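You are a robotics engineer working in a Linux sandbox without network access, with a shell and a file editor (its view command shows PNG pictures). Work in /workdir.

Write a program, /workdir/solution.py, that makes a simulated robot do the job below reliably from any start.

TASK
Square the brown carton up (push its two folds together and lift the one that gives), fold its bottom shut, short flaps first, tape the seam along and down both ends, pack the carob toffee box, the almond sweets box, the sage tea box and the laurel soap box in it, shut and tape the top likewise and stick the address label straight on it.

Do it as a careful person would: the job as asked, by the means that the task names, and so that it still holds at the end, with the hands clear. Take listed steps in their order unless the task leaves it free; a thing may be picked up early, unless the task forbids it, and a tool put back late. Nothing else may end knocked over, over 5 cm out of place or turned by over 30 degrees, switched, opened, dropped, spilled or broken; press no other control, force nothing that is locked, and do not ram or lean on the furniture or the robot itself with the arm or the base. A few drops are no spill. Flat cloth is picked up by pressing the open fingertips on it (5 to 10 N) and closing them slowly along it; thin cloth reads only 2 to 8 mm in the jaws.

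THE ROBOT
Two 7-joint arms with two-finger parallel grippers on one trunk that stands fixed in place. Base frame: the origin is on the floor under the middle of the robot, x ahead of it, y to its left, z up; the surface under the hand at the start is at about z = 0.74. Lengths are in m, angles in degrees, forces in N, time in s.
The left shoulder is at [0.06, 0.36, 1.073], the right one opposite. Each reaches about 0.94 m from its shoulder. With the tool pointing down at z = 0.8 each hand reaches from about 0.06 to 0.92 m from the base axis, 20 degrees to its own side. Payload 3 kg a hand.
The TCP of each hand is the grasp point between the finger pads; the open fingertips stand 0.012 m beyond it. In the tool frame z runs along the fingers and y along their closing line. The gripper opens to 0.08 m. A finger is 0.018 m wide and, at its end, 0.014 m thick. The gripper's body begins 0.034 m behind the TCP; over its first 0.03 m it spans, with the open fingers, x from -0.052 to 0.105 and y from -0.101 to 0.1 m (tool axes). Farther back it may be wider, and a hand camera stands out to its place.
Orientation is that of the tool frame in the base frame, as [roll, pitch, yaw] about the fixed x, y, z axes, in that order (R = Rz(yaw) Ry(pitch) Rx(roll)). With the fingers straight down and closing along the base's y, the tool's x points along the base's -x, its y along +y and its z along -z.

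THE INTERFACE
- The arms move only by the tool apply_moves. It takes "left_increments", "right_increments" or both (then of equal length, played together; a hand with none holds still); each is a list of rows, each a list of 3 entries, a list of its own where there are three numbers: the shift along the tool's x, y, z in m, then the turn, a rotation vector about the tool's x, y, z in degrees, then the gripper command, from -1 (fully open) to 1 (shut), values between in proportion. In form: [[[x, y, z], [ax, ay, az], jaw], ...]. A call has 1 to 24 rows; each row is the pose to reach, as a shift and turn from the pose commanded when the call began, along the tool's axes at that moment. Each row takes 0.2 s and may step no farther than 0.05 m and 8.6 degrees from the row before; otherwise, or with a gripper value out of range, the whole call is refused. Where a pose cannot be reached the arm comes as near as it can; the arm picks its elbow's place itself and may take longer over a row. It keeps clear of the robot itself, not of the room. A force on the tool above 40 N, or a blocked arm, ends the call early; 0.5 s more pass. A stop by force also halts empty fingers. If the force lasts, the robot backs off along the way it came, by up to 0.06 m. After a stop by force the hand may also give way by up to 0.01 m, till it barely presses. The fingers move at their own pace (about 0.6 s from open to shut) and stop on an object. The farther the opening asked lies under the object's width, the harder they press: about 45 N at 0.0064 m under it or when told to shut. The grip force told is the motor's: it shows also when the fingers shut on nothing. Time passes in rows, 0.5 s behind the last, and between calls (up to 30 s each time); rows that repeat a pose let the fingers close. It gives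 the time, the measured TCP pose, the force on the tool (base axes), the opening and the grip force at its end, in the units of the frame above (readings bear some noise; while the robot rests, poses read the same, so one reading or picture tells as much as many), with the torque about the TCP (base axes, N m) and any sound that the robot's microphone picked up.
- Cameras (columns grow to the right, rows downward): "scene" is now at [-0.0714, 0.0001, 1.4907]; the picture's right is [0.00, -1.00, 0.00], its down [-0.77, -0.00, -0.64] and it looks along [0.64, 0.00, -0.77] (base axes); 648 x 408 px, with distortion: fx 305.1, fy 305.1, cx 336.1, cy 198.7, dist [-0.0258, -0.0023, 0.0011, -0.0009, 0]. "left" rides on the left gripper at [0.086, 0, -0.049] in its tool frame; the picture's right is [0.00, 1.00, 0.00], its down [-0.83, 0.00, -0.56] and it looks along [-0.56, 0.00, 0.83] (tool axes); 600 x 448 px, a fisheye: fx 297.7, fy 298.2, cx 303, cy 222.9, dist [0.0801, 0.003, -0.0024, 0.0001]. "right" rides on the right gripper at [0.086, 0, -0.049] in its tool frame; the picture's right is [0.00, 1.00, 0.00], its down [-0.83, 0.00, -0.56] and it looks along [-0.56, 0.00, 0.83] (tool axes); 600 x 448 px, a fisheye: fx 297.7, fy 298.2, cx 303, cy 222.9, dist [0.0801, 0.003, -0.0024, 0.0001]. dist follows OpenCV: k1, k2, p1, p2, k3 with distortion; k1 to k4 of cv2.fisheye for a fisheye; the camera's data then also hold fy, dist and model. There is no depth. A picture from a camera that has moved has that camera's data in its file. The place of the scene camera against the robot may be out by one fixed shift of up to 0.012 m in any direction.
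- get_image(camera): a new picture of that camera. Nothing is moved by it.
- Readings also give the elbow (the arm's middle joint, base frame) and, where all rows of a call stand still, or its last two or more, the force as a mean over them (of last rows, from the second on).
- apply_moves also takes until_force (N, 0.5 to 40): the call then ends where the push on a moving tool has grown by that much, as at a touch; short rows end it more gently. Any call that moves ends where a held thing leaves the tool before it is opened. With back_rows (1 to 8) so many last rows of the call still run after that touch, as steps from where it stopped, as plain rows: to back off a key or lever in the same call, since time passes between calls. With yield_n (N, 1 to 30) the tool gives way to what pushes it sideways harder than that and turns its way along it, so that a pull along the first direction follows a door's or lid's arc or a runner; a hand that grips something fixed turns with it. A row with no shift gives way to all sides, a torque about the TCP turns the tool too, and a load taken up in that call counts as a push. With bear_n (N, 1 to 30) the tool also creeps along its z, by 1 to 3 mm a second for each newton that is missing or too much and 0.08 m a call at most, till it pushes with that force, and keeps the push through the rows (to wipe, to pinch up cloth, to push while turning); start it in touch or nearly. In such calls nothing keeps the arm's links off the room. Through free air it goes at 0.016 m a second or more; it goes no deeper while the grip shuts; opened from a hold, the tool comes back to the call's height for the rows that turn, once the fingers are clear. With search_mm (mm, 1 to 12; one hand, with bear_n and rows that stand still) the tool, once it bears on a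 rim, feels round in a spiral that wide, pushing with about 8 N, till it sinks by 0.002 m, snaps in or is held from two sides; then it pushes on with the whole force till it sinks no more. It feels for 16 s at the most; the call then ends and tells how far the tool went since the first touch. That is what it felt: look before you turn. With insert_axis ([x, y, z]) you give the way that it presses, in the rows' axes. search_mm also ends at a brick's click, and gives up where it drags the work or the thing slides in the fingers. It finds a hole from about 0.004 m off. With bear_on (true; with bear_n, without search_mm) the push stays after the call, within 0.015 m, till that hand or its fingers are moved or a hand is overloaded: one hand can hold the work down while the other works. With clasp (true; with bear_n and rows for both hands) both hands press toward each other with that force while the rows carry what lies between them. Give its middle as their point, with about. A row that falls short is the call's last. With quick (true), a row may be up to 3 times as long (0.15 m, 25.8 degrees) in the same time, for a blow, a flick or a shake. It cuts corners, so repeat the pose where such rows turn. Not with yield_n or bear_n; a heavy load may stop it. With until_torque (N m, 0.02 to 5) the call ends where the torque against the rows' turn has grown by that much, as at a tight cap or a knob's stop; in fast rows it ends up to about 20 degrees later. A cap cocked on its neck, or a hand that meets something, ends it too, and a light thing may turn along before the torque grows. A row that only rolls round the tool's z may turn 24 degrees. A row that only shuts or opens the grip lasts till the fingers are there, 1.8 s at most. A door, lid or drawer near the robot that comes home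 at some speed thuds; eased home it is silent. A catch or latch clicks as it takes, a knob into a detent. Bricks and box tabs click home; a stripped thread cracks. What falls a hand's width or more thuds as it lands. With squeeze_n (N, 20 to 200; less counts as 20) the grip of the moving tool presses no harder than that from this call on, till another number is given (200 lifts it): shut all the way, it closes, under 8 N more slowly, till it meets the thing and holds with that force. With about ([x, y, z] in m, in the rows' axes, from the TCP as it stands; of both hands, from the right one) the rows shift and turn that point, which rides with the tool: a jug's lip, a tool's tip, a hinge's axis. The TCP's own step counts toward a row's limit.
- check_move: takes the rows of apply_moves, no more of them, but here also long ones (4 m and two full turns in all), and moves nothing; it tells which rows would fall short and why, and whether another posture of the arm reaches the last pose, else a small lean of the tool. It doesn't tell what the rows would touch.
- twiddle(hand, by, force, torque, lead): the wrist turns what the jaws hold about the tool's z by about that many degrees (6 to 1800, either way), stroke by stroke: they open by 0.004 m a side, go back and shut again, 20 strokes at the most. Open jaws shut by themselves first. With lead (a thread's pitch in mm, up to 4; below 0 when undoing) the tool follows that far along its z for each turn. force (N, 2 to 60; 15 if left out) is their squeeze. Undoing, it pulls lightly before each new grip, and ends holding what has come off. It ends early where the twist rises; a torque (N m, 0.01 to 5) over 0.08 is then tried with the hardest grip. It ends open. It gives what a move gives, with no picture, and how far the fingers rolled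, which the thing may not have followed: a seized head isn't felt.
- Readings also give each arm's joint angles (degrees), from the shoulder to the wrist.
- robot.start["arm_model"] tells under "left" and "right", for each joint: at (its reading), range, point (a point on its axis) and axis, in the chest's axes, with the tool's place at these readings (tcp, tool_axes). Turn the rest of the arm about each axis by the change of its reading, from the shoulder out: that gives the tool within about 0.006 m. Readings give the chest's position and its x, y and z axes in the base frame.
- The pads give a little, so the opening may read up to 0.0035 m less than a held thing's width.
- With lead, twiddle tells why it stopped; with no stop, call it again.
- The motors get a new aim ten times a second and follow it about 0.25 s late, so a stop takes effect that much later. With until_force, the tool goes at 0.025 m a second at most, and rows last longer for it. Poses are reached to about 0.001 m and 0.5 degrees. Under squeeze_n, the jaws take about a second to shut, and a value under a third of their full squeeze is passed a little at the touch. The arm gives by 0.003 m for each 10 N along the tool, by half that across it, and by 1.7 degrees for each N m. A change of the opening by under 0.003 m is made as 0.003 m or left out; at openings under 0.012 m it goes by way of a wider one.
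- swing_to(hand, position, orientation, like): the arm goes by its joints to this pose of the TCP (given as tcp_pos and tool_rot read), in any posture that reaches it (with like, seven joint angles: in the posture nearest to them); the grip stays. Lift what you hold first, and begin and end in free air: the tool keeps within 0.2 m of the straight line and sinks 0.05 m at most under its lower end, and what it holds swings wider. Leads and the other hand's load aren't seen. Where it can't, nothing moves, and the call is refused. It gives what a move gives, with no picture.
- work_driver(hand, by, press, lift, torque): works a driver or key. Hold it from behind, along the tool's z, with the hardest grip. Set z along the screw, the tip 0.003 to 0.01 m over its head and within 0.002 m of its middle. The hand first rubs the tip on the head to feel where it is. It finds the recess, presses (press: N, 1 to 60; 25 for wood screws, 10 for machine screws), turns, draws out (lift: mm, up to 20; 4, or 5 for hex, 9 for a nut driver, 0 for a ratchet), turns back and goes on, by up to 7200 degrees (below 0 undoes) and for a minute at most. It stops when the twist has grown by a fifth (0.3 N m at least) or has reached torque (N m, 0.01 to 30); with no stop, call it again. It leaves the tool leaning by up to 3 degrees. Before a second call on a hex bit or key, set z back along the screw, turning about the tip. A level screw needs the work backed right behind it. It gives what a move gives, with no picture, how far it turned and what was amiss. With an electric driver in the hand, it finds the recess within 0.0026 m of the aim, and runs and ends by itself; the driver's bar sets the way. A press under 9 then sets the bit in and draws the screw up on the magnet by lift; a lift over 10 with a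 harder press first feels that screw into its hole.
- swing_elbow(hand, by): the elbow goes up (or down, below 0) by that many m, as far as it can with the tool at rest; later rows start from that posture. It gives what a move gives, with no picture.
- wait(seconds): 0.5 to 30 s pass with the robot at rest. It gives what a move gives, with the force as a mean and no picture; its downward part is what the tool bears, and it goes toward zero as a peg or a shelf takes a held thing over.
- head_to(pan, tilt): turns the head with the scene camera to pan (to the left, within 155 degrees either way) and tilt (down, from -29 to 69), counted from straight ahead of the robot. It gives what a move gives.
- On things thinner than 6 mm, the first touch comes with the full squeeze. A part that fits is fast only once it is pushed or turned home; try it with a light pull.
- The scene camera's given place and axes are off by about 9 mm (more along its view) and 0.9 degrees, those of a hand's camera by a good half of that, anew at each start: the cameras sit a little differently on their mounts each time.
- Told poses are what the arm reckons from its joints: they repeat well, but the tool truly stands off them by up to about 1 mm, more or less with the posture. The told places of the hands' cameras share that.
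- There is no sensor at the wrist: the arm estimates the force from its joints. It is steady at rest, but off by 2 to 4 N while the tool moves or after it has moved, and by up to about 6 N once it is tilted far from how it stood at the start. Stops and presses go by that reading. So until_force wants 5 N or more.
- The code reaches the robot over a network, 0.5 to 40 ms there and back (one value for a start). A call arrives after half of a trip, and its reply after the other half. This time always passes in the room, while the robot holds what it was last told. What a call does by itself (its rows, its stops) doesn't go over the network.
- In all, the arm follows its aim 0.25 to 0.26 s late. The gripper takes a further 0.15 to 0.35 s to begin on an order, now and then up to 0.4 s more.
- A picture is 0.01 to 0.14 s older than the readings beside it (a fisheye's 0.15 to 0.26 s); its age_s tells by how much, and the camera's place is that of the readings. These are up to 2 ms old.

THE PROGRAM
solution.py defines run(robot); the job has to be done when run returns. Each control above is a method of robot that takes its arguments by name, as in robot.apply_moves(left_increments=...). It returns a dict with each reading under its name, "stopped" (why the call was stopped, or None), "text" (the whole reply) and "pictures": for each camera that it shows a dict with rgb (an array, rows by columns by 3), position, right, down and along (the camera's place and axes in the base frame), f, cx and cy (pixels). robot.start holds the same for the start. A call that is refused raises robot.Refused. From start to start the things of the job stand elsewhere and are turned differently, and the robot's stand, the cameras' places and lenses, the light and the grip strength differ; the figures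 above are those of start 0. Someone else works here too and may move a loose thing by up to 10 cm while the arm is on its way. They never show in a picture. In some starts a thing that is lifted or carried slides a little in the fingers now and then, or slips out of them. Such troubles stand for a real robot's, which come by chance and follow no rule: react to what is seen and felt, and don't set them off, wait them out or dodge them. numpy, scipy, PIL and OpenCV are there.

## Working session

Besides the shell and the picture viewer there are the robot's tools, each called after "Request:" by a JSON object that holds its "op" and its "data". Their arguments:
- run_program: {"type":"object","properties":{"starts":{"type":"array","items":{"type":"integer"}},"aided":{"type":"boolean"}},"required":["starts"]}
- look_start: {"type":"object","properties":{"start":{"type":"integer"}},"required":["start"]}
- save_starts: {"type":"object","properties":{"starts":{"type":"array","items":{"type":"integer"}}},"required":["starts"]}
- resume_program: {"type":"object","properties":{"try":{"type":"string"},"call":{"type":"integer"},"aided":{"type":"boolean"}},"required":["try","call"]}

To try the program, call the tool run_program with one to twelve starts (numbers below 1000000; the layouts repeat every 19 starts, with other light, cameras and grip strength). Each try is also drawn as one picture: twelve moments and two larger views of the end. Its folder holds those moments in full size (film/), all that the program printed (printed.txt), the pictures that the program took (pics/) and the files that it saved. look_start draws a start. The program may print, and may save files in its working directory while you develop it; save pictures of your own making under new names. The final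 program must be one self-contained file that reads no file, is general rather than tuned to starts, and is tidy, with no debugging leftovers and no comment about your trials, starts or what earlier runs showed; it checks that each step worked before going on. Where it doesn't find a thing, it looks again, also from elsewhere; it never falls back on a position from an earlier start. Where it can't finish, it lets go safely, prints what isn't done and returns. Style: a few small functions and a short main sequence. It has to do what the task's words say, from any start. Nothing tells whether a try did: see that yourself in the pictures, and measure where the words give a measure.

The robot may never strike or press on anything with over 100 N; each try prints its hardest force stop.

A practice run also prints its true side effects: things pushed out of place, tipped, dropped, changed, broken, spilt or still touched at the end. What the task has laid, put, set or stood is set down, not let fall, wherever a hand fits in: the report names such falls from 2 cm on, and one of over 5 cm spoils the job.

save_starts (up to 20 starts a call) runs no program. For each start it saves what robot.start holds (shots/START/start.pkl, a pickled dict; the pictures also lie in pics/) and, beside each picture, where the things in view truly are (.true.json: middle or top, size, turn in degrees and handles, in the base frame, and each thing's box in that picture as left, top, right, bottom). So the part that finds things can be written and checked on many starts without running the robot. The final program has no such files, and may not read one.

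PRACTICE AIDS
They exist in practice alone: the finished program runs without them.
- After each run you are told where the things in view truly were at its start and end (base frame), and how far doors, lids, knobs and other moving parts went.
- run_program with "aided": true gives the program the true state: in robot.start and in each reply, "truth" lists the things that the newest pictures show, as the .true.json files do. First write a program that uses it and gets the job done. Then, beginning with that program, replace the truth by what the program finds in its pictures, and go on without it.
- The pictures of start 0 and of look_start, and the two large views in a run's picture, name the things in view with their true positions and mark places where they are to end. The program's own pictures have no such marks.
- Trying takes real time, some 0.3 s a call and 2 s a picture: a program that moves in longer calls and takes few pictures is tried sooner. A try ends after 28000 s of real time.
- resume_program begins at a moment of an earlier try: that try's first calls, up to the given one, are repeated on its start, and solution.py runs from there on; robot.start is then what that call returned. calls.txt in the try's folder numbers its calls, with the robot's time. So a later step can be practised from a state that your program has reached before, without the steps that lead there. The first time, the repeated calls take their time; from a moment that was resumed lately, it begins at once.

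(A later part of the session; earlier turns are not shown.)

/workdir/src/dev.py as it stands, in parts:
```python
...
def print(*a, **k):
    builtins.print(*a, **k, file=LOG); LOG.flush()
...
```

```bash
cd /workdir && for f in head e1 open e7 clasp e9 e13 e14; do echo "## $f"; cat exp/$f.py; done; echo; sed -n '/^def main/,$p' runs/022_start4/solution.py 2>/dev/null | head -60; ls runs/022_start4
```

```text
## head
def leaflet(x,y,yaw=0): return (pose([x,y,.74],turn(Z,yaw))@pose([.068,0,.133],turn(Y,27)),np.array([.003,.21,.15]))
def start4(a,C=None,top=.06):
    a.blocks.update(leaflet=leaflet(.712,-.2),feeder=(pose([.561,.13,.777]),np.array([.06,.06,.038])))
    if C is not None: a.blocks['carton']=(shifted(C,Z*((top+TABLE-C[2,3])/2)),np.array([.104,.079,(top+C[2,3]-TABLE)/2]))
def taping(C):
    P=lambda s,h,al:rolling(C,s,h,al)
    return alone('left',seam_holding(C))+alone('right',[P(-.16,.1,0),P(-.135,-.04,0),P(-.116,-.04,0),P(-.116,.012,0),P(-.085,.012,10)])+alone('left',seam_holding(C)[1:2]+pinning(C))+alone('right',[P(0,.012,10),P(.1,.012,10),P(.116,.012,55),P(.116,-.045,55),P(.125,-.045,35),P(.15,.06,35)])
## e1
def main(r):
    a=Arms(r)
    DOWN=aim(-Z,-X)
    # clear boxes
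    for n,to in (('sage tea box',[.52,.33]),('almond sweets box',[.42,.37]),('laurel soap box',[.62,.33])):
        t=r.truth[n]; c=np.array(t['centre']); d=turn(Z,t['yaw'])@X
        if d[0]>0.2: d=-d
        if abs(d[0])<.4 and d[1]<0: d=-d
        R=aim(-Z,d)
        a.move(left=[pose(c+Z*.12,R),pose(c+Z*.008,R)])
        a.jaws(left=0,squeeze=20)
        g=np.array([*to,c[2]+.009])
        a.move(left=[pose(c+Z*.12,R),pose(g+Z*.11,DOWN),pose(g,DOWN)])
        a.jaws(left=.08)
        a.move(left=pose(g+Z*.12,DOWN))
    c=np.array(r.truth['brown carton']['centre']); c[2]=TABLE
    A=c+Y*.1; B=c-Y*.1; C=c-Y*.25
    RL=aim(-Z,Y); RR=aim(-Z,-Y)
    a.opening.update(left=.04,right=.04)
    a.move(left=tool_at(A+Y*.025+Z*.1,RL),right=tool_at(C-Y*.025+Z*.1,RR))
    a.picture('left');a.picture('right');a.picture('scene')
    a.move(left=tool_at(A+Y*.025+Z*.01,RL),right=tool_at(C-Y*.025+Z*.01,RR))
    for h in HANDS:
        a.move(**{h:shifted(a.aimed[h],-Z*.02)},until_force=6,step=.003)
        print(a.reading['text'])
    a.move(left=tool_at(A+Y*.025+Z*.002,RL),right=tool_at(C-Y*.025+Z*.002,RR))
    a.move(left=tool_at(A+Y*.01+Z*.002,RL),right=tool_at(C-Y*.01+Z*.002,RR),step=.005)
    a.picture('scene')
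    for k in range(1,7):
        a.move(left=tool_at(A+Y*.01+Z*.002,RL),right=tool_at(C-Y*(.01-.002*k)+Z*.002,RR),step=.005)
    a.picture('scene');a.picture('left');a.picture('right')
    r.show('wall','carton')
## open
def groove(A,u,th,w=.04,tilt=15,push=0,press=0):
    t=np.radians(th); k=np.radians(tilt)
    off=.002+.002*np.sin(t) if th<90 else .004/np.tan(t/2)
    reach=w/np.cos(k) if th<90-tilt else w*np.sin(t+k)/np.sin(t)
    inner=A+u*(.2+.15*np.cos(t)+off-reach-push)+Z*(.008+.15*np.sin(t)-press)
    R=aim(-Z*np.cos(k)-u*np.sin(k),np.cross(u,Z))
    side=-np.sign(R[:,1]@u)
    return tool_at(inner,R,(0,side*w/2,TIP))
def stop(A,u,tilt,back=0):
    k=np.radians(tilt); R=aim(-Z*np.cos(k)+u*np.sin(k),-u)
    return tool_at(A-u*(.002+back)+Z*(.002+.018*np.sin(k)),R,(-.009,0,TIP))
## e7
def groove(A,u,th,w=.04,tilt=15,push=0,press=0):
    t=np.radians(th); k=np.radians(tilt)
    off=.002+.002*np.sin(t) if th<90 else .004/np.tan(t/2)
    reach=w/np.cos(k) if th<90-tilt else w*np.sin(t+k)/np.sin(t)
    inner=A+u*(.2+.15*np.cos(t)+off-reach-push)+Z*(.008+.15*np.sin(t)-press)
    R=aim(-Z*np.cos(k)-u*np.sin(k),np.cross(u,Z))
    side=-np.sign(R[:,1]@u)
    return tool_at(inner,R,(0,side*w/2,TIP))
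def stop(A,u,tilt,back=0):
    k=np.radians(tilt); R=aim(-Z*np.cos(k)+u*np.sin(k),-u)
    return tool_at(A-u*(.002+back)+Z*(.002+.018*np.sin(k)),R,(-.009,0,TIP))
def main(r):
    a=Arms(r); r.verbose=1
    c=np.array([.405,-.125,TABLE]); u=-Y; A=c-u*.1
    a.opening.update(left=.04,right=.04)
    L=stop(A,u,0,.015); R=groove(A,u,2,push=-.015,press=-.002)
    a.move(left=shifted(L,Z*.1),right=shifted(R,Z*.1))
    a.move(left=L,right=R,step=.01)
    a.move(left=stop(A,u,0),right=groove(A,u,2,press=-.002),step=.005)
    for th,push,press,tl,back in ((2,.008,-.002,0,0),(2,.016,-.002,0,0),(5,.022,-.002,0,0),(8,.022,-.001,0,0),(12,.018,0,0,0),(17,.013,0,0,0),(25,.009,0,0,0),(35,.006,0,8,0),(50,.005,0,20,0),(65,.004,0,23,0),(78,.004,.002,23,0),(85,.004,.005,23,.004),(92,.003,.006,23,.016),(98,.002,.006,23,.04)):
        s=a.move(left=stop(A,u,tl,back),right=groove(A,u,th,push=push,press=press),step=.006); print(th)
        if s: return
    a.move(left=shifted(a.aimed['left'],-u*.1+Z*.15))
    for th in (110,122,134,144,153,140,125,110,100,90):
        s=a.move(right=groove(A,u,th,press=.005),step=.008); print(th)
        if s: return
    a.move(right=shifted(a.aimed['right'],Z*.03+u*.01),step=.005); r.show('wall','carton')
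    a.move(right=shifted(a.aimed['right'],Z*.1+u*.1))
    a.picture('scene')
## clasp
def clasp_poses(centre,s,lean,gapw,tilt=35):
    """s: unit from right hand to left hand; lean: deg about s (positive = wrists away from robot)"""
    out={}; k=np.radians(tilt)
    for h,g in (('left',1),('right',-1)):
        R=aim(-Z*np.cos(k)-g*s*np.sin(k),g*s)
        out[h]=turned(tool_at(centre+g*s*(.104+gapw),R,(-.009,0,TIP)),centre,s,lean)
    return out
## e9
def main(r):
    a=Arms(r); r.verbose=2
    a.opening.update(left=.05,right=.05)
    c=np.array([.41,-.141,.819]); g=np.array([.45,-.16,.8645])
    P=lambda p,l,w:clasp_poses(p,Y,l,w)
    way=[P(c+Z*.2,0,.08),P(c+Z*.02,-20,.04),P(c,-20,.02),P(c,-20,-.003),P(c+Z*.08,-20,-.003),P(g+Z*.035,25,-.003),P(g+Z*.025,70,-.003),P(g,70,-.003),P(g,70,.03),P(g+Z*.2,30,.08)]
    for h in HANDS: a.ready(h,[w[h] for w in way])
    for w,st in zip(way[1:],(.04,.01,.004,.015,.015,.015,.004,.005,.04)):
        if a.move(**w,step=st,swivel=6): return
        if st==.004: r.show('wall')
    a.picture('scene'); r.show('bottom flap','top flap')
## e13
def leaflet(x,y,yaw=0): return (pose([x,y,.74],turn(Z,yaw))@pose([.068,0,.133],turn(Y,27)),np.array([.003,.21,.15]))
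def main(r):
    a=Arms(r); r.verbose=1
    a.opening.update(left=.05,right=.05)
    a.blocks+=[leaflet(.712,-.2)]
    C0=pose([.45,-.16,.907],turn(Z,271)); C=pose([.43,-.13,.907],turn(Z,230))
    a.opening.update(left=.04,right=.04)
    way=[both(pinching,C0,.13)]+carrying(C0,C)+[both(pinching,C,.13)]
    a.ready(way); a.play(way[1:2]); a.jaws(20,left=0,right=0); a.play(way[2:-1],swivel=5); a.jaws(left=.03,right=.03); a.play(way[-1:],step=.04)
    r.show('wall')
    a.opening.update(left=.012,right=.012)
    sp,sh,lo=together(splaying,C),together(short_folding,C),long_flaps(C); ho=alone('right',long_folding(C,'right')[:1])+alone('left',short_holding(C))
    a.ready(sp[-1:]+sp+sh+ho+lo)
    a.play(sp[:1],step=.04)
    a.play(sp[1:]); a.play(sh[:1],step=.04); a.play(sh[1:4]); a.play(sh[4:6]); a.play(sh[6:7]); a.play(sh[7:])
    a.opening.update(left=.08)
    a.play(ho[:2],step=.04); a.play(ho[2:]); a.picture('scene')
    a.play(lo[:4]); a.play(lo[4:6]); a.play(lo[6:8])
    a.opening.update(left=.012)
    a.play(lo[8:10]); a.play(lo[10:15]); a.play(lo[15:-1]); a.picture('scene'); r.show('wall')
    a.play(lo[-1:]); a.picture('scene'); r.show('wall')
## e14
def main(r):
    a=Arms(r); r.verbose=1
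    a.blocks+=[leaflet(.712,-.2)]
    C=pose([.43,-.13,.907],turn(Z,230))
    a.opening.update(left=.08,right=.012)
    lo=long_flaps(C); ho=alone('right',long_folding(C,'right')[:1])+alone('left',short_holding(C))
    a.ready(ho+lo)
    a.play(ho[2:]); r.show('left wall')
    a.play(lo[:5]); a.play(lo[5:8]); r.show('left wall'); a.play(lo[8:10])
    a.opening.update(left=.012)
    a.play(lo[10:11]); r.show('left wall'); a.play(lo[11:14]); a.play(lo[14:17]); r.show('left wall'); a.play(lo[17:-1]); a.picture('scene'); r.show('wall')
    a.play(lo[-1:]); a.picture('scene'); r.show('wall')

def main(r):
    a=Arms(r); r.verbose=1
    c=np.array([.407,-.122,TABLE]); u=-Y; A=c-u*.1
    a.opening.update(left=.04,right=.04)
    for dwell in (0,20,0):
        for th in (134,):
            a.move(right=[groove(A,u,t,press=.004) for t in ((85,100,115,125,132) if r.n>3 else (132,))],step=.008)
        if dwell: a.rest(dwell)
        a.move(right=[groove(A,u,t,press=.003) for t in (120,105,90,78)],step=.008)
        a.move(right=shifted(a.aimed['right'],Z*.006+u*.02),step=.005); a.rest(1); r.show('wall')
        a.move(right=groove(A,u,76,press=.006),step=.005)
    a.move(right=shifted(a.aimed['right'],Z*.1+u*.1))
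    a.picture('scene')
calls.txt
film
film.png
log.pkl
log.txt
pics
printed.txt
solution.py
```

```bash
cd /workdir && for f in e20 e21 e22 e23 e24 e25; do echo "## $f"; cat exp/$f.py; done; cat tmp/lib.py tmp/mont.py
```

```text
## e20
def clasp(centre,heading,lean,half):
    F=pose(centre,turn(Z,heading))
    return {h:F@turned(leaning(np.eye(4),[SIDE[h]*half,0,0],SIDE[h]*X,35,(-.009,0)),np.zeros(3),X,lean) for h in HANDS}
def roll(a,c0,h0,l0,c1,h1,l1,half,lift=.05):
    top=max(c0[2],c1[2])+lift
    up=lambda c,z:np.r_[c[:2],z]
    way=[clasp(up(c0,c0[2]+.17),h0,l0*.5,half+.06),clasp(up(c0,c0[2]+.03),h0,l0,half+.04),clasp(c0,h0,l0,half+.02),clasp(c0,h0,l0,half-.003)]
    for k in np.linspace(0,1,7): way.append(clasp(up(c0+k*(c1-c0),top),h0+k*(h1-h0),l0+k*(l1-l0),half-.003))
    way+=[clasp(c1+.015*Z,h1,l1,half-.003),clasp(c1,h1,l1,half-.003),clasp(c1,h1,l1,half+.02),clasp(up(c1,c1[2]+.17),h1,l1*.5,half+.06)]
    a.ready(way,['carton'])
    a.play(way[1:2],step=.04); a.play(way[2:3],step=.01); a.play(way[3:4],step=.004); a.play(way[4:-3],swivel=6); a.play(way[-3:-2],step=.004); a.play(way[-2:-1],step=.006); a.play(way[-1:],step=.04)
def main(r):
    a=Arms(r); r.verbose=1
    C=pose([.432,-.1275,.907],turn(Z,230)); start4(a,C,0)
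    a.opening.update(left=.05,right=.05)
    roll(a,np.array([.432,-.1275,.8615]),-40,70,np.array([.47,-.1,.845]),-40,-20,.079)
    a.picture('scene'); a.picture('left'); r.show('wall')
    C=pose([.47,-.1,.833],turn(Z,230)); start4(a,C,.12)
    roll(a,np.array([.47,-.1,.844]),-40,60,np.array([.47,-.1,.7925]),-40,-30,.079,.04)
    a.picture('scene'); r.show('wall','top flap')
    a.opening.update(left=.012,right=.012); start4(a,C,.08)
    sp=together(splaying,C)
    a.ready(sp[-1:]+sp,['carton']); a.play(sp[:1],step=.04); a.play(sp[1:]); a.picture('scene'); r.show('wall','top flap')
## e21
def main(r):
    a=Arms(r); r.verbose=1
    C=pose([.468,-.099,.833],turn(Z,230)); start4(a,C,.07)
    a.go(right=pose([.5,-.36,1.05],a.aimed['right'][:3,:3]),step=.04)
    B={'sage tea box':(.52,.331,0,.04,1,0),'almond sweets box':(.42,.371,0,.036,-1,0),'laurel soap box':(.62,.33,0,.03,1,.04),'carob toffee box':(.296,.278,166,.032,-1,.036)}
    for name,(x,y,yaw,high,end,under) in B.items():
        a.opening['left']=.075
        z=max(.803,.748+under+high+.002)
        P=C@pose([end*.042,0,z-.833],aim(-Z,-end*X))
        best=None
        for f in (0,180):
            G=pose([x,y,.74+high+.001],aim(-Z,turn(Z,yaw+f)@X)); G2=pose([x,y,.97],G[:3,:3]); P2=shifted(P,(.97-z)*Z)
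            st=alone('left',[shifted(G,.1*Z),G,G2,P2,P]); m=a.plan(st,['carton'])[0]; print(f,m)
            if best is None or m>best[0]: best=(m,G,G2,P2,st)
        m,G,G2,P2,st=best
        a.ready(st if m>0 else st[:3],['carton'])
        a.go(left=shifted(G,.03*Z),step=.03); a.go(left=G,step=.008); a.jaws(20,left=0); a.go(left=G2,step=.03)
        a.ready(alone('left',[P2,P]),['carton'])
        a.go(left=shifted(P,(.86-z)*Z),step=.025); a.go(left=shifted(P,.008*Z),step=.008); a.go(left=P,step=.004); r.show(name)
        a.jaws(left=.062); r.show(name); a.go(left=P2,step=.02); r.show(name,'left wall')
    a.picture('left'); r.show('box')
## e22
def take_gun(a,r):
    a.opening['right']=.045
    g=r.truth['red tape gun']; T=pose(g['centre'],turn(Z,g['yaw']))@GRIP
    a.ready(alone('right',[shifted(T,Z*.2),T,shifted(T,Z*.28)]),['carton'])
    a.go(right=shifted(T,Z*.06),step=.03); a.go(right=T,step=.007)
    a.jaws(200,right=0); assert a.width('right')>.018
    a.go(right=shifted(T,Z*.05),step=.01); a.go(right=shifted(T,Z*.28),step=.03); a.links['right'].load=gun_balls()
    return T
def tape(a,r,C):
    def where(): print('   F',(C[:3,:3].T@a.force('right')).round(1),'roller',((np.linalg.inv(C)@a.at('right')@np.linalg.inv(GRIP))@np.r_[ROLLER,1])[:3],(np.linalg.inv(C)@np.r_[r.truth['brown carton']['centre'],1])[:2])
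    ho,pi,f,s=seam_holding(C),pinning(C),first_end(C),second_end(C)
    a.opening['left']=.064
    a.ready(alone('left',ho[:4])+alone('right',f)+alone('left',ho[4:])+alone('right',s[:1])+alone('left',pi[:5])+alone('right',s[1:])+alone('left',pi[5:]),['carton'])
    a.go(left=ho[1:3]); a.go(left=ho[3],step=.005)
    a.go(right=f[1:3]); a.go(right=f[3],step=.004); where(); a.go(right=f[4:],step=.006,swivel=3); where()
    a.go(left=ho[4:],step=.025); a.go(right=s[0],step=.01); where()
    a.go(left=pi[:2],step=.035); a.go(left=pi[2:4]); a.go(left=pi[4],step=.004)
    a.go(right=s[1:6],step=.006,swivel=3); where(); a.go(right=s[6],step=.006); where(); a.heard=''
    for T in s[7:9]:
        if 'snap' not in a.heard: a.go(right=T,swivel=2); where()
    a.go(right=s[9:],step=.02); a.go(left=pi[5])
def put_gun(a,T):
    a.ready(alone('right',[shifted(T,.2*Z),shifted(T,.06*Z)]),['carton'])
    a.go(right=shifted(T,.06*Z),step=.03); a.go(right=shifted(T,.008*Z),step=.008); a.go(right=shifted(T,.002*Z),step=.003)
    a.jaws(right=.05); a.go(right=shifted(T,.06*Z),step=.015); a.links['right'].load=HAND_BALLS; a.go(right=shifted(T,.25*Z),step=.04)
def main(r):
    a=Arms(r); r.verbose=1
    C=pose([.469,-.098,.833],turn(Z,230)); start4(a,C,.07)
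    a.go(left=pose([.55,.45,1.1],a.aimed['left'][:3,:3]),step=.04)
    x,y,yaw,high,end,under=(.296,.278,166,.032,-1,.035)
    a.opening['right']=.075; z=.748+under+high+.002
    P=C@pose([end*.042,0,z-.833],aim(-Z,-end*X)); opts=[]
    for f in (0,180):
        G=pose([x,y,.74+high+.001],aim(-Z,turn(Z,yaw+f)@X)); G2=pose([x,y,.97],G[:3,:3]); P2=shifted(P,(.97-z)*Z)
        opts.append(alone('right',[shifted(G,.1*Z),G,G2,P2,P]))
    st=max(opts,key=lambda st:a.plan(st,['carton'])[0]); G,G2=st[1]['right'],st[2]['right']
    a.ready(st,['carton'])
    a.go(right=shifted(G,.03*Z),step=.03); a.go(right=G,step=.008); a.jaws(20,right=0); a.go(right=[G2,P2],step=.03)
    a.go(right=shifted(P,(.86-z)*Z),step=.025); a.go(right=P,step=.006); a.jaws(right=.062); a.go(right=P2,step=.02); a.picture('right')
    a.opening.update(left=.012,right=.012)
    sh=together(lambda C,h:short_folding(C,h,.011),C); lo=long_flaps(C); ho=alone('right',long_folding(C,'right')[:1])+alone('left',short_holding(C))
    a.ready(sh+ho+lo,['carton'])
    a.play(sh[1:4]); a.play(sh[4:6]); a.play(sh[6:7],step=.005); a.play(sh[7:])
    a.opening.update(left=.08)
    a.play(ho[:2],step=.04); a.play(ho[2:])
    a.play(lo[:8]); a.play(lo[8:10]); a.opening.update(left=.012); a.play(lo[10:-1]); a.play(lo[-1:]); r.show('left wall')
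    T=take_gun(a,r); tape(a,r,C); start4(a,C,0); put_gun(a,T); a.picture('scene'); a.picture('left')
## e23
def slanted(F,point,side,pitch=45):
    k=np.radians(pitch)
    return F@pose(point,aim(X*np.cos(k)-Z*np.sin(k),side*Y))
def main(r):
    a=Arms(r); r.verbose=1
    C=pose([.471,-.0975,.833],turn(Z,230)); start4(a,C,0)
    a.opening.update(left=.08,right=.08)
    st=[{'left':leaning(C,[-.14,0,.06],-X,0),'right':leaning(C,[.14,0,.06],X,0)}]*2
    a.ready(st,['carton']); a.picture('left'); a.picture('right')
    F=pose([.502,.131,.815])   # front edge of feeder, x into the feeder
    a.opening.update(left=.05)
    opts=[alone('left',[slanted(F,p,side) for p in ([-.06,0,.1],[-.045,0,.03],[-.0127,0,.0127],[-.05,0,.06],[-.07,0,.15])]) for side in (1,-1)]
    print([a.plan(o,['feeder'])[0] for o in opts])
    st=max(opts,key=lambda st:a.plan(st,['feeder'])[0]); w=[s['left'] for s in st]
    E=pose([.47,-.07,.9],aim(-Z*.9+Y*.4,-Y))
    a.ready(st+alone('right',[E,E]),['feeder'])
    a.go(left=w[1]); a.go(left=w[2],step=.006); a.picture('right'); a.picture('left')
    a.jaws(20,left=0); a.picture('right'); r.show('label')
    a.go(left=blend(w[2],w[3],.4),step=.004); a.picture('right'); r.show('label')
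    a.go(left=w[3],step=.004); a.picture('right'); r.show('label')
    a.go(left=w[4],step=.006); a.picture('right'); a.picture('left'); r.show('label')
## e24
def slanted(F,point,side,pitch=45):
    k=np.radians(pitch)
    return F@pose(point,aim(X*np.cos(k)-Z*np.sin(k),side*Y))
def course(C,d,n,side):
    F=C@pose([0,n,.002],turn(Z,90-90*d))
    lay=[slanted(F,[s,0,h],side) for s,h in ((-.013,.16),(-.013,.095),(-.031,.066),(-.043,.043),(-.05,.024))]
    off=[slanted(F,[s,0,h],side) for s,h in ((-.075,.026),(-.11,.06),(-.13,.16))]
    H=lambda s,n,h:leaning(F,[s,n,h],X,20,(.009,0))
    press=[H(.1,0,.14),H(.04,0,.03),H(.04,0,-.002)]
    return F,lay,off,press,H
def main(r):
    a=Arms(r); r.verbose=1
    C=pose([.471,-.0975,.833],turn(Z,230)); start4(a,C,0)
    a.opening.update(left=0,right=.03)
    side=int(np.sign(a.at('left')[1,0])); opts=[]
    for d in (1,-1):
        for n in (.036,-.036):
            F,lay,off,press,H=course(C,d,n,side)
            st=alone('left',lay)+alone('right',press)+alone('left',off)
            opts.append((a.plan(st,['carton'])[0],d,n,st)); print(d,n,a.why)
    m,d,n,st=max(opts,key=lambda o:o[0]); F,lay,off,press,H=course(C,d,n,side)
    def where():
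        t=r.fresh.get('address label')
        if t: print('   label',(np.linalg.inv(F)@np.r_[t['centre'],1])[:3],t['yaw'],t['tilt'],t['foot_top_z'])
    a.ready(st,['carton']); where()
    a.go(left=lay[1]); where(); a.go(left=lay[2:],step=.008); where(); a.picture('right')
    a.go(right=press[1]); a.go(right=press[2],step=.004); where()
    a.jaws(left=.014); where(); a.picture('left'); a.go(left=off[0],step=.004); where(); a.picture('left'); a.go(left=off[1:]); where(); a.picture('left')
    a.go(right=[H(.04,0,.0)]+[H(-.05,0,0)],step=.01); a.go(right=H(0,0,.12)); where(); a.picture('right')
## e25
def main(r):
    a=Arms(r); r.verbose=1
    C=pose([.469,-.098,.833],turn(Z,230)); start4(a,C,0); a.links['right'].load=gun_balls()
    ho,pi,f,s=seam_holding(C),pinning(C),first_end(C),second_end(C)
    a.opening['left']=.064; a.aimed['left']=ho[3]; a.aimed['right']=f[0]
    P=lambda s,h,al:rolling(C,s,h,al)
    def go(*w,step=.006):
        r.verbose=0; a.heard=''; a.go(right=[P(*p) for p in w],step=step,swivel=3)
        print(w[-1],'F',(C[:3,:3].T@a.force('right')).round(1),'roller',((np.linalg.inv(C)@a.at('right')@np.linalg.inv(GRIP))@np.r_[ROLLER,1])[[0,2]],'w',round(a.width('right')*1000,1),a.heard)
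    go((-.135,-.03,0),(-.125,-.05,0),step=.015); go((-.111,-.05,0),step=.004)
    for h in (-.045,-.035,-.02,-.01,0): go((-.111,h,0))
    go((-.109,.007,2)); go((-.104,.011,5)); go((-.095,.01,8)); go((-.08,.009,10))
    a.go(left=ho[4:],step=.025); go((.085,.009,10),step=.01)
    a.go(left=pi[:2],step=.035); a.go(left=pi[2:4]); a.go(left=pi[4],step=.004)
    for p in ((.1,.009,20),(.106,.008,35),(.108,.005,48),(.107,-.002,55),(.106,-.01,55),(.106,-.02,55),(.106,-.035,55),(.106,-.05,55),(.106,-.066,55),(.108,-.066,47),(.11,-.066,40)): go(p)
    go((.14,-.06,38),(.15,.1,20),step=.02); a.go(left=pi[5]); a.picture('left'); a.go(right=shifted(a.aimed['right'],[.05,-.15,.05]),step=.04); a.picture('scene')
import json,glob,pickle,sys,os
exec(open('/workdir/src/motion.py').read()); exec(open('/workdir/src/reach.py').read()); exec(open('/workdir/src/camera.py').read())
np.set_printoptions(precision=4,suppress=True,linewidth=180)
def shot(png):
    d=json.load(open(png[:-4]+'.json')); d['rgb']=cv2.imread(png)[:,:,::-1].copy(); return d
def view(png,corr=None): return View(shot(png),corr)
def ortho(v,o,ex,ey,xr,yr,res=.0005,grid=.02):
    xs=np.arange(xr[0],xr[1],res); ys=np.arange(yr[1],yr[0],-res)
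    P=np.asarray(o)+xs[None,:,None]*np.asarray(ex)+ys[:,None,None]*np.asarray(ey)
    im=v.sample(v.rgb,P)[:,:,::-1].copy()
    if grid:
        ov=im.copy()
        for g in np.arange(np.ceil(xr[0]/grid),xr[1]/grid):
            c=int(round((g*grid-xr[0])/res)); cv2.line(ov,(c,0),(c,im.shape[0]),(255,255,0),1); cv2.putText(im,'%d'%round(g*grid*1000),(c+2,10),0,.35,(0,255,255),1);cv2.putText(ov,'%d'%round(g*grid*1000),(c+2,10),0,.35,(0,255,255),1)
        for g in np.arange(np.ceil(yr[0]/grid),yr[1]/grid):
            c=int(round((yr[1]-g*grid)/res)); cv2.line(ov,(0,c),(im.shape[1],c),(255,255,0),1); cv2.putText(im,'%d'%round(g*grid*1000),(2,c-2),0,.35,(0,255,255),1);cv2.putText(ov,'%d'%round(g*grid*1000),(2,c-2),0,.35,(0,255,255),1)
        im=cv2.addWeighted(im,.75,ov,.25,0)
    return im
def lastrun(): return sorted(glob.glob('/workdir/runs/*'))[-1]
def runpics(d=None,pat=''): return [f for f in sorted(glob.glob((d or lastrun())+'/pics/*'+pat+'.png')) if '/000_' not in f]
exec(open('/workdir/src/strokes.py').read())

S0=pickle.load(open('/workdir/shots/2/start.pkl','rb'))
class Dry:
    def __init__(s): s.start=S0
    def wait(s,**k): return dict(S0)
def dry(ql=None,qr=None):
    a=Arms(Dry())
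    for h,q in (('left',ql),('right',qr)):
        if q is not None:
            a.reading[h+'_joint angles']=list(q); p,R=a.links[h].forward(np.array(q,float)[None])[:2]; a.aimed[h]=pose(p[0],R[0])
    return a
def leaflet(x,y,yaw=0): return (pose([x,y,.74],turn(Z,yaw))@pose([.068,0,.133],turn(Y,27)),np.array([.003,.21,.15]))
def from_run(run,n):
    log=pickle.load(open(glob.glob('/workdir/runs/%03d_*'%run)[0]+'/log.pkl','rb')); o=[l for l in log if l[0]<=n and 't' in l[2]][-1][2]
    return dry(o['left_joint angles'],o['right_joint angles'])
def trace(a,h,steps,q=None):
    L=a.links[h]; q=(a.joints(h) if q is None else np.array(q,float))[None]
    p,R=L.forward(q)[:2]; last=pose(p[0],R[0])
    for st in steps:
        if h in st:
            t,m=L.follow(q,[last,st[h]],list(a.blocks.values())); q=t[:,-1]; last=st[h]; print(h,last[:3,3].round(3),q[0].round(),m.round(2))
import sys,cv2,numpy as np
def mont(files,out,cols=3,scale=1.0,crop=None):
    ims=[cv2.imread(f) for f in files]
    if crop: ims=[i[crop[1]:crop[3],crop[0]:crop[2]] for i in ims]
    ims=[cv2.resize(i,None,fx=scale,fy=scale,interpolation=cv2.INTER_AREA if scale<1 else cv2.INTER_CUBIC) for i in ims]
    H=max(i.shape[0] for i in ims);W=max(i.shape[1] for i in ims)
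    o=np.zeros((H*((len(ims)+cols-1)//cols),W*min(cols,len(ims)),3),np.uint8)
    for k,(i,f) in enumerate(zip(ims,files)):
        i=i.copy();cv2.putText(i,f.split('/')[-1][:-4],(4,14),0,.45,(0,0,255),1)
        o[k//cols*H:k//cols*H+i.shape[0],k%cols*W:k%cols*W+i.shape[1]]=i
    cv2.imwrite(out,o)
if __name__=='__main__':
    mont(sys.argv[3:],'/workdir/tmp/a.jpg',int(sys.argv[1]),float(sys.argv[2]))
```

```bash
cd /workdir && python3 tmp/mont.py 3 1 $(for n in 0 1 2 3 4 5 6 7 8; do echo shots/$n/pics/000_scene.png; done) && python3 - <<'E'
import json
t=json.load(open('/workdir/shots/0/pics/000_scene.true.json'))
t=t if isinstance(t,list) else t.get('things',t)
for x in t: print({k:v for k,v in x.items() if k not in('box','shut_open')})
E
```

```text
{'name': 'brown carton', 'centre': [0.557, -0.233, 0.742], 'size': [0.2, 0.091, 0.004], 'yaw': -113.0, 'tilt': 0, 'foot_top_z': [0.74, 0.743]}
{'name': 'carob toffee box', 'centre': [0.452, -0.058, 0.756], 'size': [0.08, 0.05, 0.032], 'yaw': -88.0, 'tilt': 0, 'foot_top_z': [0.74, 0.772]}
{'name': 'brown carton inside', 'top': [0.52, -0.218, 0.818], 'size': [0.188, 0.138], 'yaw': -113.0}
{'name': 'almond sweets box', 'centre': [0.396, 0.173, 0.758], 'size': [0.08, 0.052, 0.036], 'yaw': 113.0, 'tilt': 0, 'foot_top_z': [0.74, 0.776]}
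{'name': 'sage tea box', 'centre': [0.393, 0.041, 0.76], 'size': [0.07, 0.048, 0.04], 'yaw': 93.0, 'tilt': 0, 'foot_top_z': [0.74, 0.78]}
{'name': 'laurel soap box', 'centre': [0.5, 0.209, 0.755], 'size': [0.075, 0.05, 0.03], 'yaw': 101.0, 'tilt': 0, 'foot_top_z': [0.74, 0.77]}
{'name': 'address label', 'centre': [0.648, 0.0, 0.815], 'size': [0.076, 0.114, 0.0], 'yaw': -116.0, 'tilt': 0, 'foot_top_z': [0.814, 0.816]}
{'name': 'brown carton back top flap', 'centre': [0.576, -0.404, 0.751], 'handles': [[0.603, -0.415, 0.751]], 'moves': 'turns', 'axis': [0.39, 0.92, 0.0], 'pivot': [0.541, -0.389, 0.751], 'now': 0.0}
{'name': 'brown carton back wall', 'centre': [0.499, -0.371, 0.751], 'moves': 'turns', 'axis': [-0.92, 0.39, 0.0], 'pivot': [0.46, -0.463, 0.749], 'now': 178.0}
{'name': 'brown carton front top flap', 'centre': [0.634, -0.266, 0.742], 'handles': [[0.662, -0.277, 0.742]], 'moves': 'turns', 'axis': [-0.39, -0.92, 0.0], 'pivot': [0.599, -0.251, 0.742], 'now': 0.0}
{'name': 'brown carton left top flap', 'centre': [0.64, -0.241, 0.748], 'handles': [[0.668, -0.252, 0.748]], 'moves': 'turns', 'axis': [0.39, 0.92, -0.03], 'pivot': [0.605, -0.226, 0.748], 'now': 0.0}
{'name': 'brown carton back bottom flap', 'centre': [0.421, -0.339, 0.751], 'handles': [[0.381, -0.357, 0.751]], 'moves': 'turns', 'axis': [-0.39, -0.92, 0.0], 'pivot': [0.457, -0.353, 0.751], 'now': 0.0}
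{'name': 'label feeder', 'centre': [0.671, -0.011, 0.777], 'size': [0.12, 0.118, 0.075], 'yaw': -116.0, 'tilt': 0, 'foot_top_z': [0.74, 0.815]}
{'name': 'brown carton left wall', 'centre': [0.567, -0.21, 0.748], 'moves': 'turns', 'axis': [-0.92, 0.39, 0.0], 'pivot': [0.537, -0.279, 0.749], 'now': 2.0}
{'name': 'brown carton front bottom flap', 'centre': [0.48, -0.2, 0.742], 'handles': [[0.465, -0.159, 0.742]], 'moves': 'turns', 'axis': [0.39, 0.92, 0.0], 'pivot': [0.515, -0.215, 0.742], 'now': 0.0}
{'name': 'brown carton left bottom flap', 'centre': [0.493, -0.179, 0.748], 'handles': [[0.456, -0.189, 0.749]], 'moves': 'turns', 'axis': [-0.39, -0.92, 0.03], 'pivot': [0.528, -0.194, 0.748], 'now': 0.0}
```

View /workdir/tmp/a.jpg

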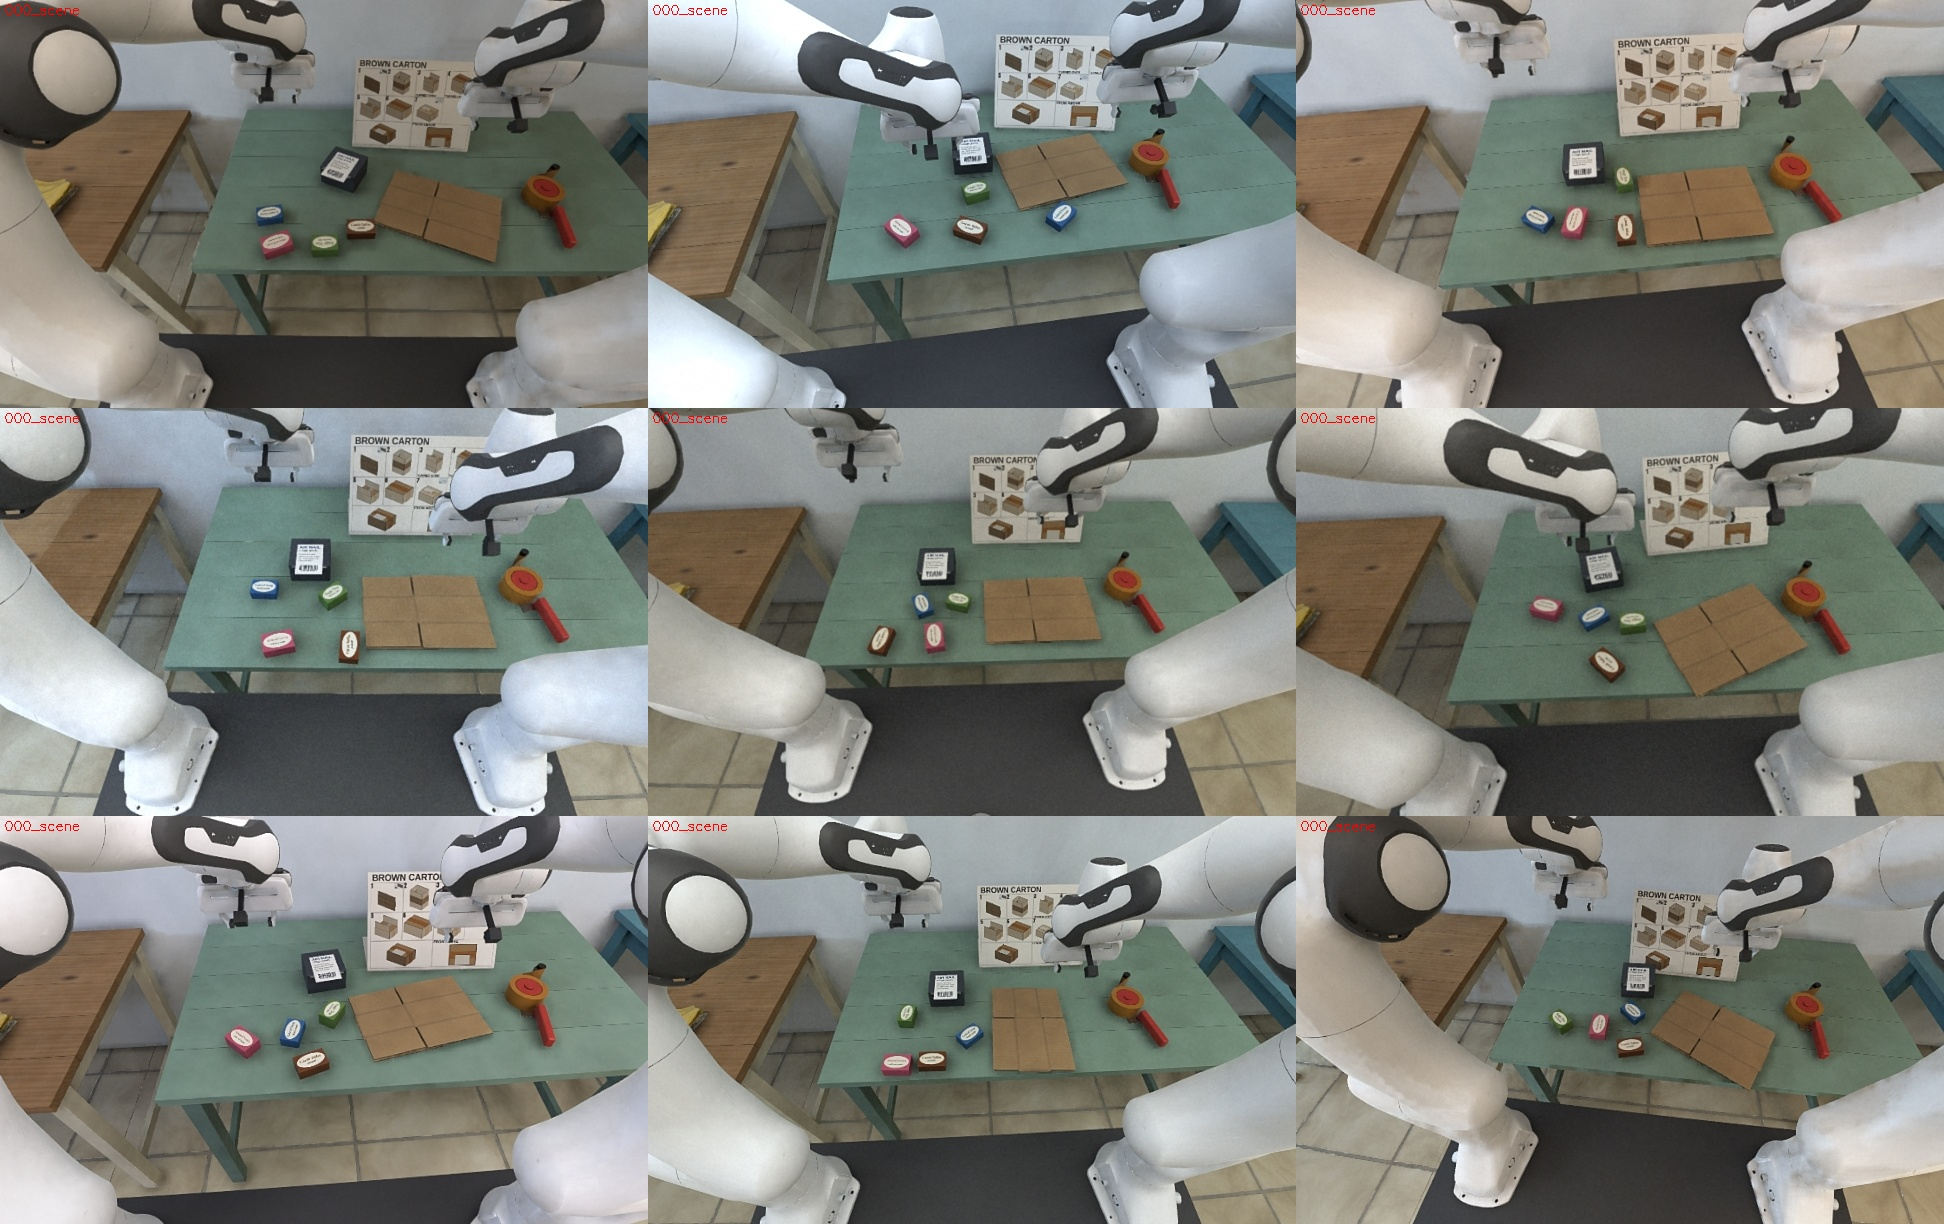

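```bash
cd /workdir && python3 tmp/mont.py 4 0.75 $(for n in 9 10 11 12 13 14 15 16 17 18; do echo shots/$n/pics/000_scene.png; done); python3 - <<'E'
import json,pickle,numpy as np
for n in range(19):
    T={}
    for c in ('scene','left','right'):
        t=json.load(open(f'/workdir/shots/{n}/pics/000_{c}.true.json')); t=t if isinstance(t,list) else t.get('things',t)
        T.update({x['name']:x for x in t})
    s=pickle.load(open(f'/workdir/shots/{n}/start.pkl','rb'))
    f=lambda k:'(%.2f %.2f %d)'%(*T[k]['centre'][:2],T[k]['yaw']) if k in T else '-'
    print(n,'C',f('brown carton'),'G',f('red tape gun'),'F',f('label feeder'),'head',s['head pan, tilt'],'chest',np.round(s['chest position'],3))
print(set(T))
E
```

```text
0 C (0.56 -0.23 -113) G - F (0.67 -0.01 -116) head [0.1, 50.2] chest [-0.     0.     1.073]
1 C (0.61 -0.24 -81) G (0.57 -0.59 -10) F (0.69 -0.05 -91) head [-6.5, 50.2] chest [ 0.    -0.     1.073]
2 C (0.41 -0.17 -90) G (0.44 -0.56 10) F (0.56 0.08 -90) head [-6.4, 54.9] chest [ 0.    -0.     1.073]
3 C (0.41 -0.17 -90) G - F (0.56 0.08 -90) head [1.4, 56.2] chest [-0.    -0.     1.073]
4 C (0.41 -0.12 -90) G - F (0.56 0.13 -90) head [-1.7, 56.7] chest [-0.     0.     1.073]
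5 C (0.36 -0.21 -68) G (0.46 -0.53 6) F (0.62 0.07 -79) head [-2.9, 53.9] chest [ 0.    -0.     1.073]
6 C (0.59 -0.21 -79) G - F (0.78 -0.03 -81) head [-4.2, 47.7] chest [ 0.    -0.     1.073]
7 C (0.59 -0.20 177) G - F (0.66 0.08 -90) head [-2.5, 50.5] chest [0.    0.    1.073]
8 C (0.48 -0.14 -119) G - F - head [6.3, 51.9] chest [0.    0.    1.073]
9 C (0.39 -0.11 -72) G (0.50 -0.41 27) F (0.61 0.23 -101) head [-7.6, 59.9] chest [ 0.    -0.     1.073]
10 C (0.42 -0.18 -20) G (0.48 -0.52 -4) F (0.66 0.06 -74) head [-1.8, 52.2] chest [0.    0.    1.073]
11 C (0.36 -0.21 -4) G (0.44 -0.52 3) F (0.62 0.02 -82) head [-8.4, 56.5] chest [0.    0.    1.073]
12 C (0.59 -0.19 -70) G - F (0.71 0.03 -104) head [-6.8, 52.4] chest [-0.     0.     1.073]
13 C (0.45 -0.18 -68) G - F (0.62 0.18 -89) head [-6.5, 53.8] chest [-0.     0.     1.073]
14 C (0.35 -0.18 -91) G (0.47 -0.65 10) F (0.57 0.08 -108) head [-4.0, 54.7] chest [-0.     0.     1.073]
15 C (0.39 -0.27 -105) G (0.53 -0.62 22) F (0.61 -0.06 -90) head [-9.9, 55.0] chest [-0.     0.     1.073]
16 C (0.42 -0.18 21) G (0.60 -0.47 -8) F (0.52 0.30 -57) head [-0.1, 54.1] chest [-0.     0.     1.073]
17 C (0.45 -0.28 -10) G (0.51 -0.63 11) F (0.58 -0.05 -103) head [-14.1, 55.2] chest [-0.    -0.     1.073]
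18 C (0.53 -0.26 -42) G - F (0.72 0.06 -116) head [-12.6, 51.1] chest [ 0.    -0.     1.073]
{'carob toffee box', 'laurel soap box', 'almond sweets box', 'brown carton back top flap', 'brown carton inside', 'brown carton left bottom flap', 'label feeder', 'brown carton front bottom flap', 'brown carton left wall', 'address label', 'brown carton left top flap', 'brown carton back bottom flap', 'brown carton front top flap', 'sage tea box', 'brown carton', 'brown carton back wall'}
```

View /workdir/tmp/a.jpg

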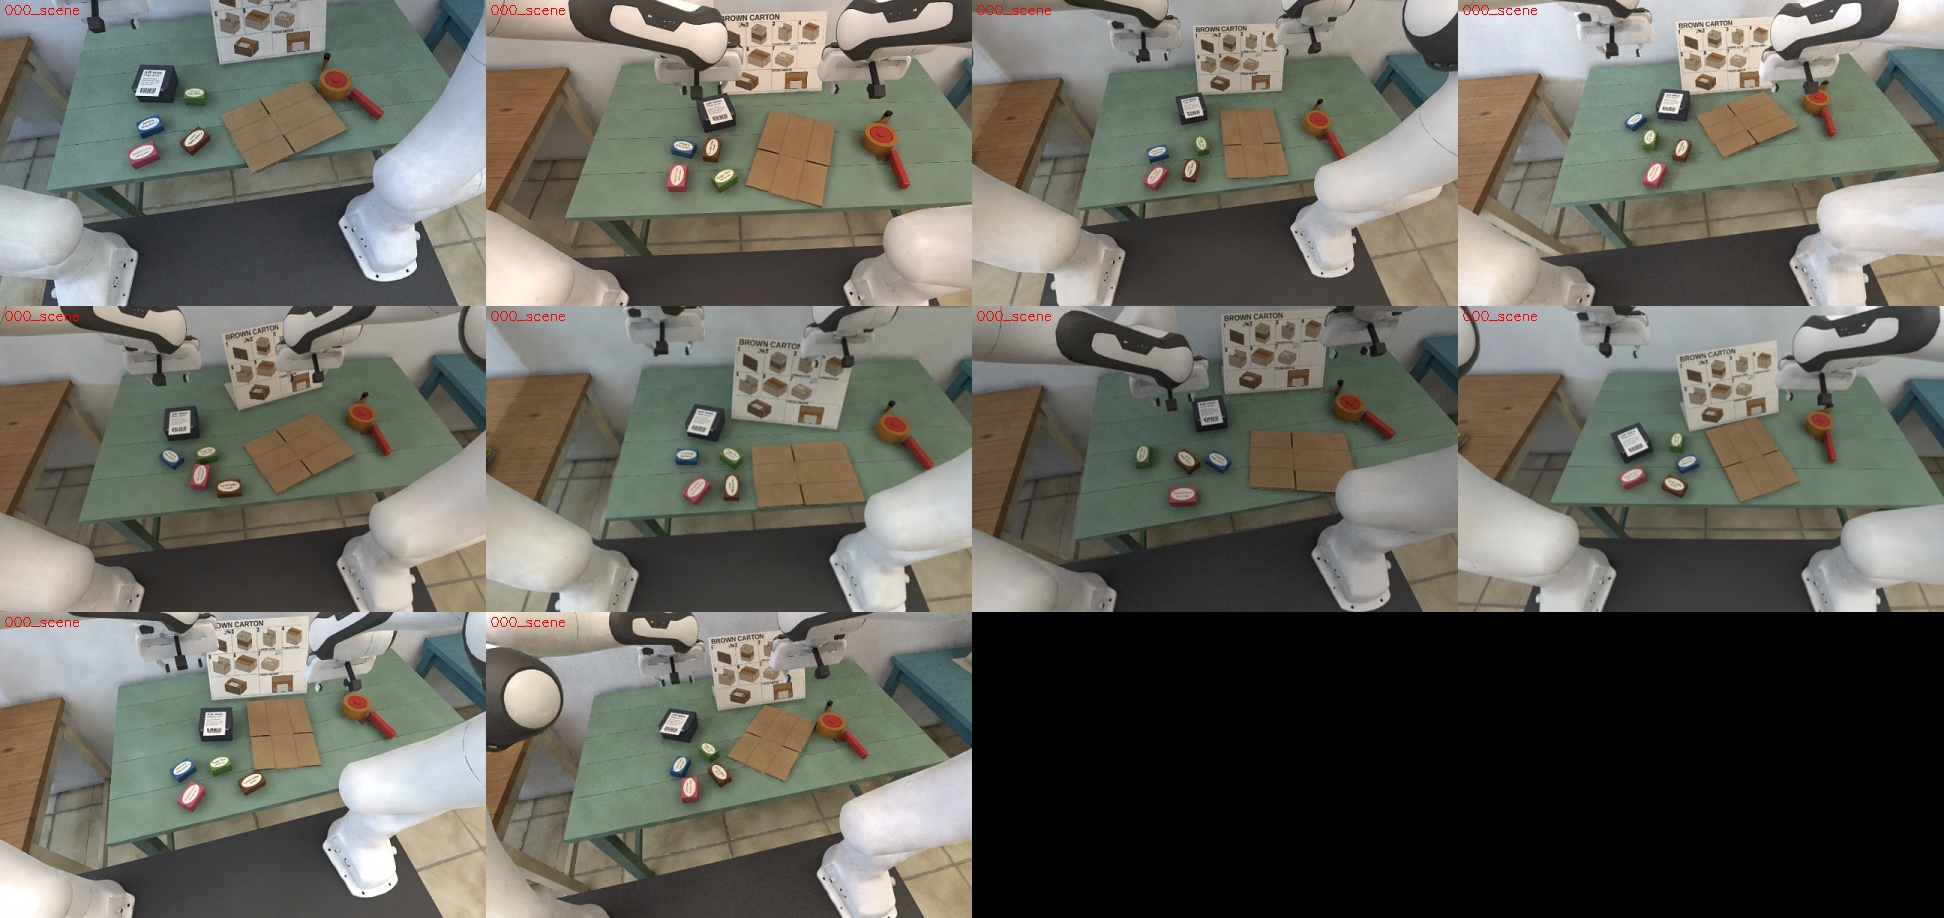

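```bash
cd /workdir && tail -3 runs/051_start4/calls.txt | cut -c1-150; for d in runs/046* runs/048* runs/049* runs/050* runs/051* runs/052*; do echo $d $(stat -c %y $d/solution.py | cut -c12-19) $(stat -c %y $d/film.png | cut -c12-19) $(head -1 $d/log.txt | cut -c1-12) $(tail -3 $d/log.txt | grep '^#' | tail -1 | cut -c1-12); done; python3 tmp/mont.py 3 1 shots/2/pics/000_left.png shots/2/pics/000_right.png shots/14/pics/000_right.png runs/050*/pics/*0[0-9]_left.png 2>&1 | tail -1; ls runs/050*/pics runs/046*/pics | head -60 | grep png; cat tmp/scan5.py
```

```text
339 680.7 s apply_moves
340 683.0 s apply_moves
341 683.0 s get_image
runs/046_start4 18:48:02 00:00:00 #1 318s wait
runs/048_start4 18:54:29 00:00:00 #1 385s wait
runs/049_start4 19:13:56 00:00:00 #1 469s wait #61 pic left
runs/050_start4 19:20:15 00:00:00 #1 616s wait
runs/051_start4 19:27:28 00:00:00 #1 644s wait #21 pic righ
runs/052_start4 19:39:55 00:00:00 #1 566s wait

236_scene.png
237_left.png
251_scene.png
256_scene.png
370_left.png
374_left.png
375_right.png
380_right.png
381_left.png
383_right.png
385_right.png
387_right.png
389_right.png
390_left.png
exec(open('tmp/lib.py').read())
import time
def clasp(centre,heading,lean,half):
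    F=pose(centre,turn(Z,heading))
    return {h:F@turned(leaning(np.eye(4),[SIDE[h]*half,0,0],SIDE[h]*X,35,(-.009,0)),np.zeros(3),X,lean) for h in HANDS}
def roll(c0,h0,l0,c1,h1,l1,half,lift=.05):
    top=max(c0[2],c1[2])+lift
    up=lambda c,z:np.r_[c[:2],z]
    way=[clasp(up(c0,c0[2]+.17),h0,l0*.5,half+.06),clasp(up(c0,c0[2]+.03),h0,l0,half+.04),clasp(c0,h0,l0,half+.02),clasp(c0,h0,l0,half)]
    for k in np.linspace(0,1,7): way.append(clasp(up(c0+k*(c1-c0),top),h0+k*(h1-h0),l0+k*(l1-l0),half))
    way+=[clasp(c1,h1,l1,half),clasp(c1,h1,l1,half+.02),clasp(up(c1,c1[2]+.17),h1,l1*.5,half+.06)]
    return way
if __name__=='__main__':
  a=dry(); a.blocks['leaflet']=leaflet(.712,-.2)
  for xy in ((.47,-.1),(.47,-.02),(.45,-.2)):
    c=lambda z:np.r_[xy,z]
    for hm in (-40,-65,-90):
        out=[]
        for l0,l1,m0,m1 in ((70,-20,60,-30),(-25,65,-55,35),(45,-45,60,-30),(-45,45,-55,35)):
            m=a.plan(roll(c(.8615),-40,l0,c(.844),hm,l1,.079))[0]; w1=a.why
            n=a.plan(roll(c(.844),hm,m0,c(.795),-40,m1,.079))[0]; w2=a.why
            out.append('%5.2f %5.2f'%(max(m,-9),max(n,-9)))
        print(xy,hm,' | '.join(out),flush=True)
```

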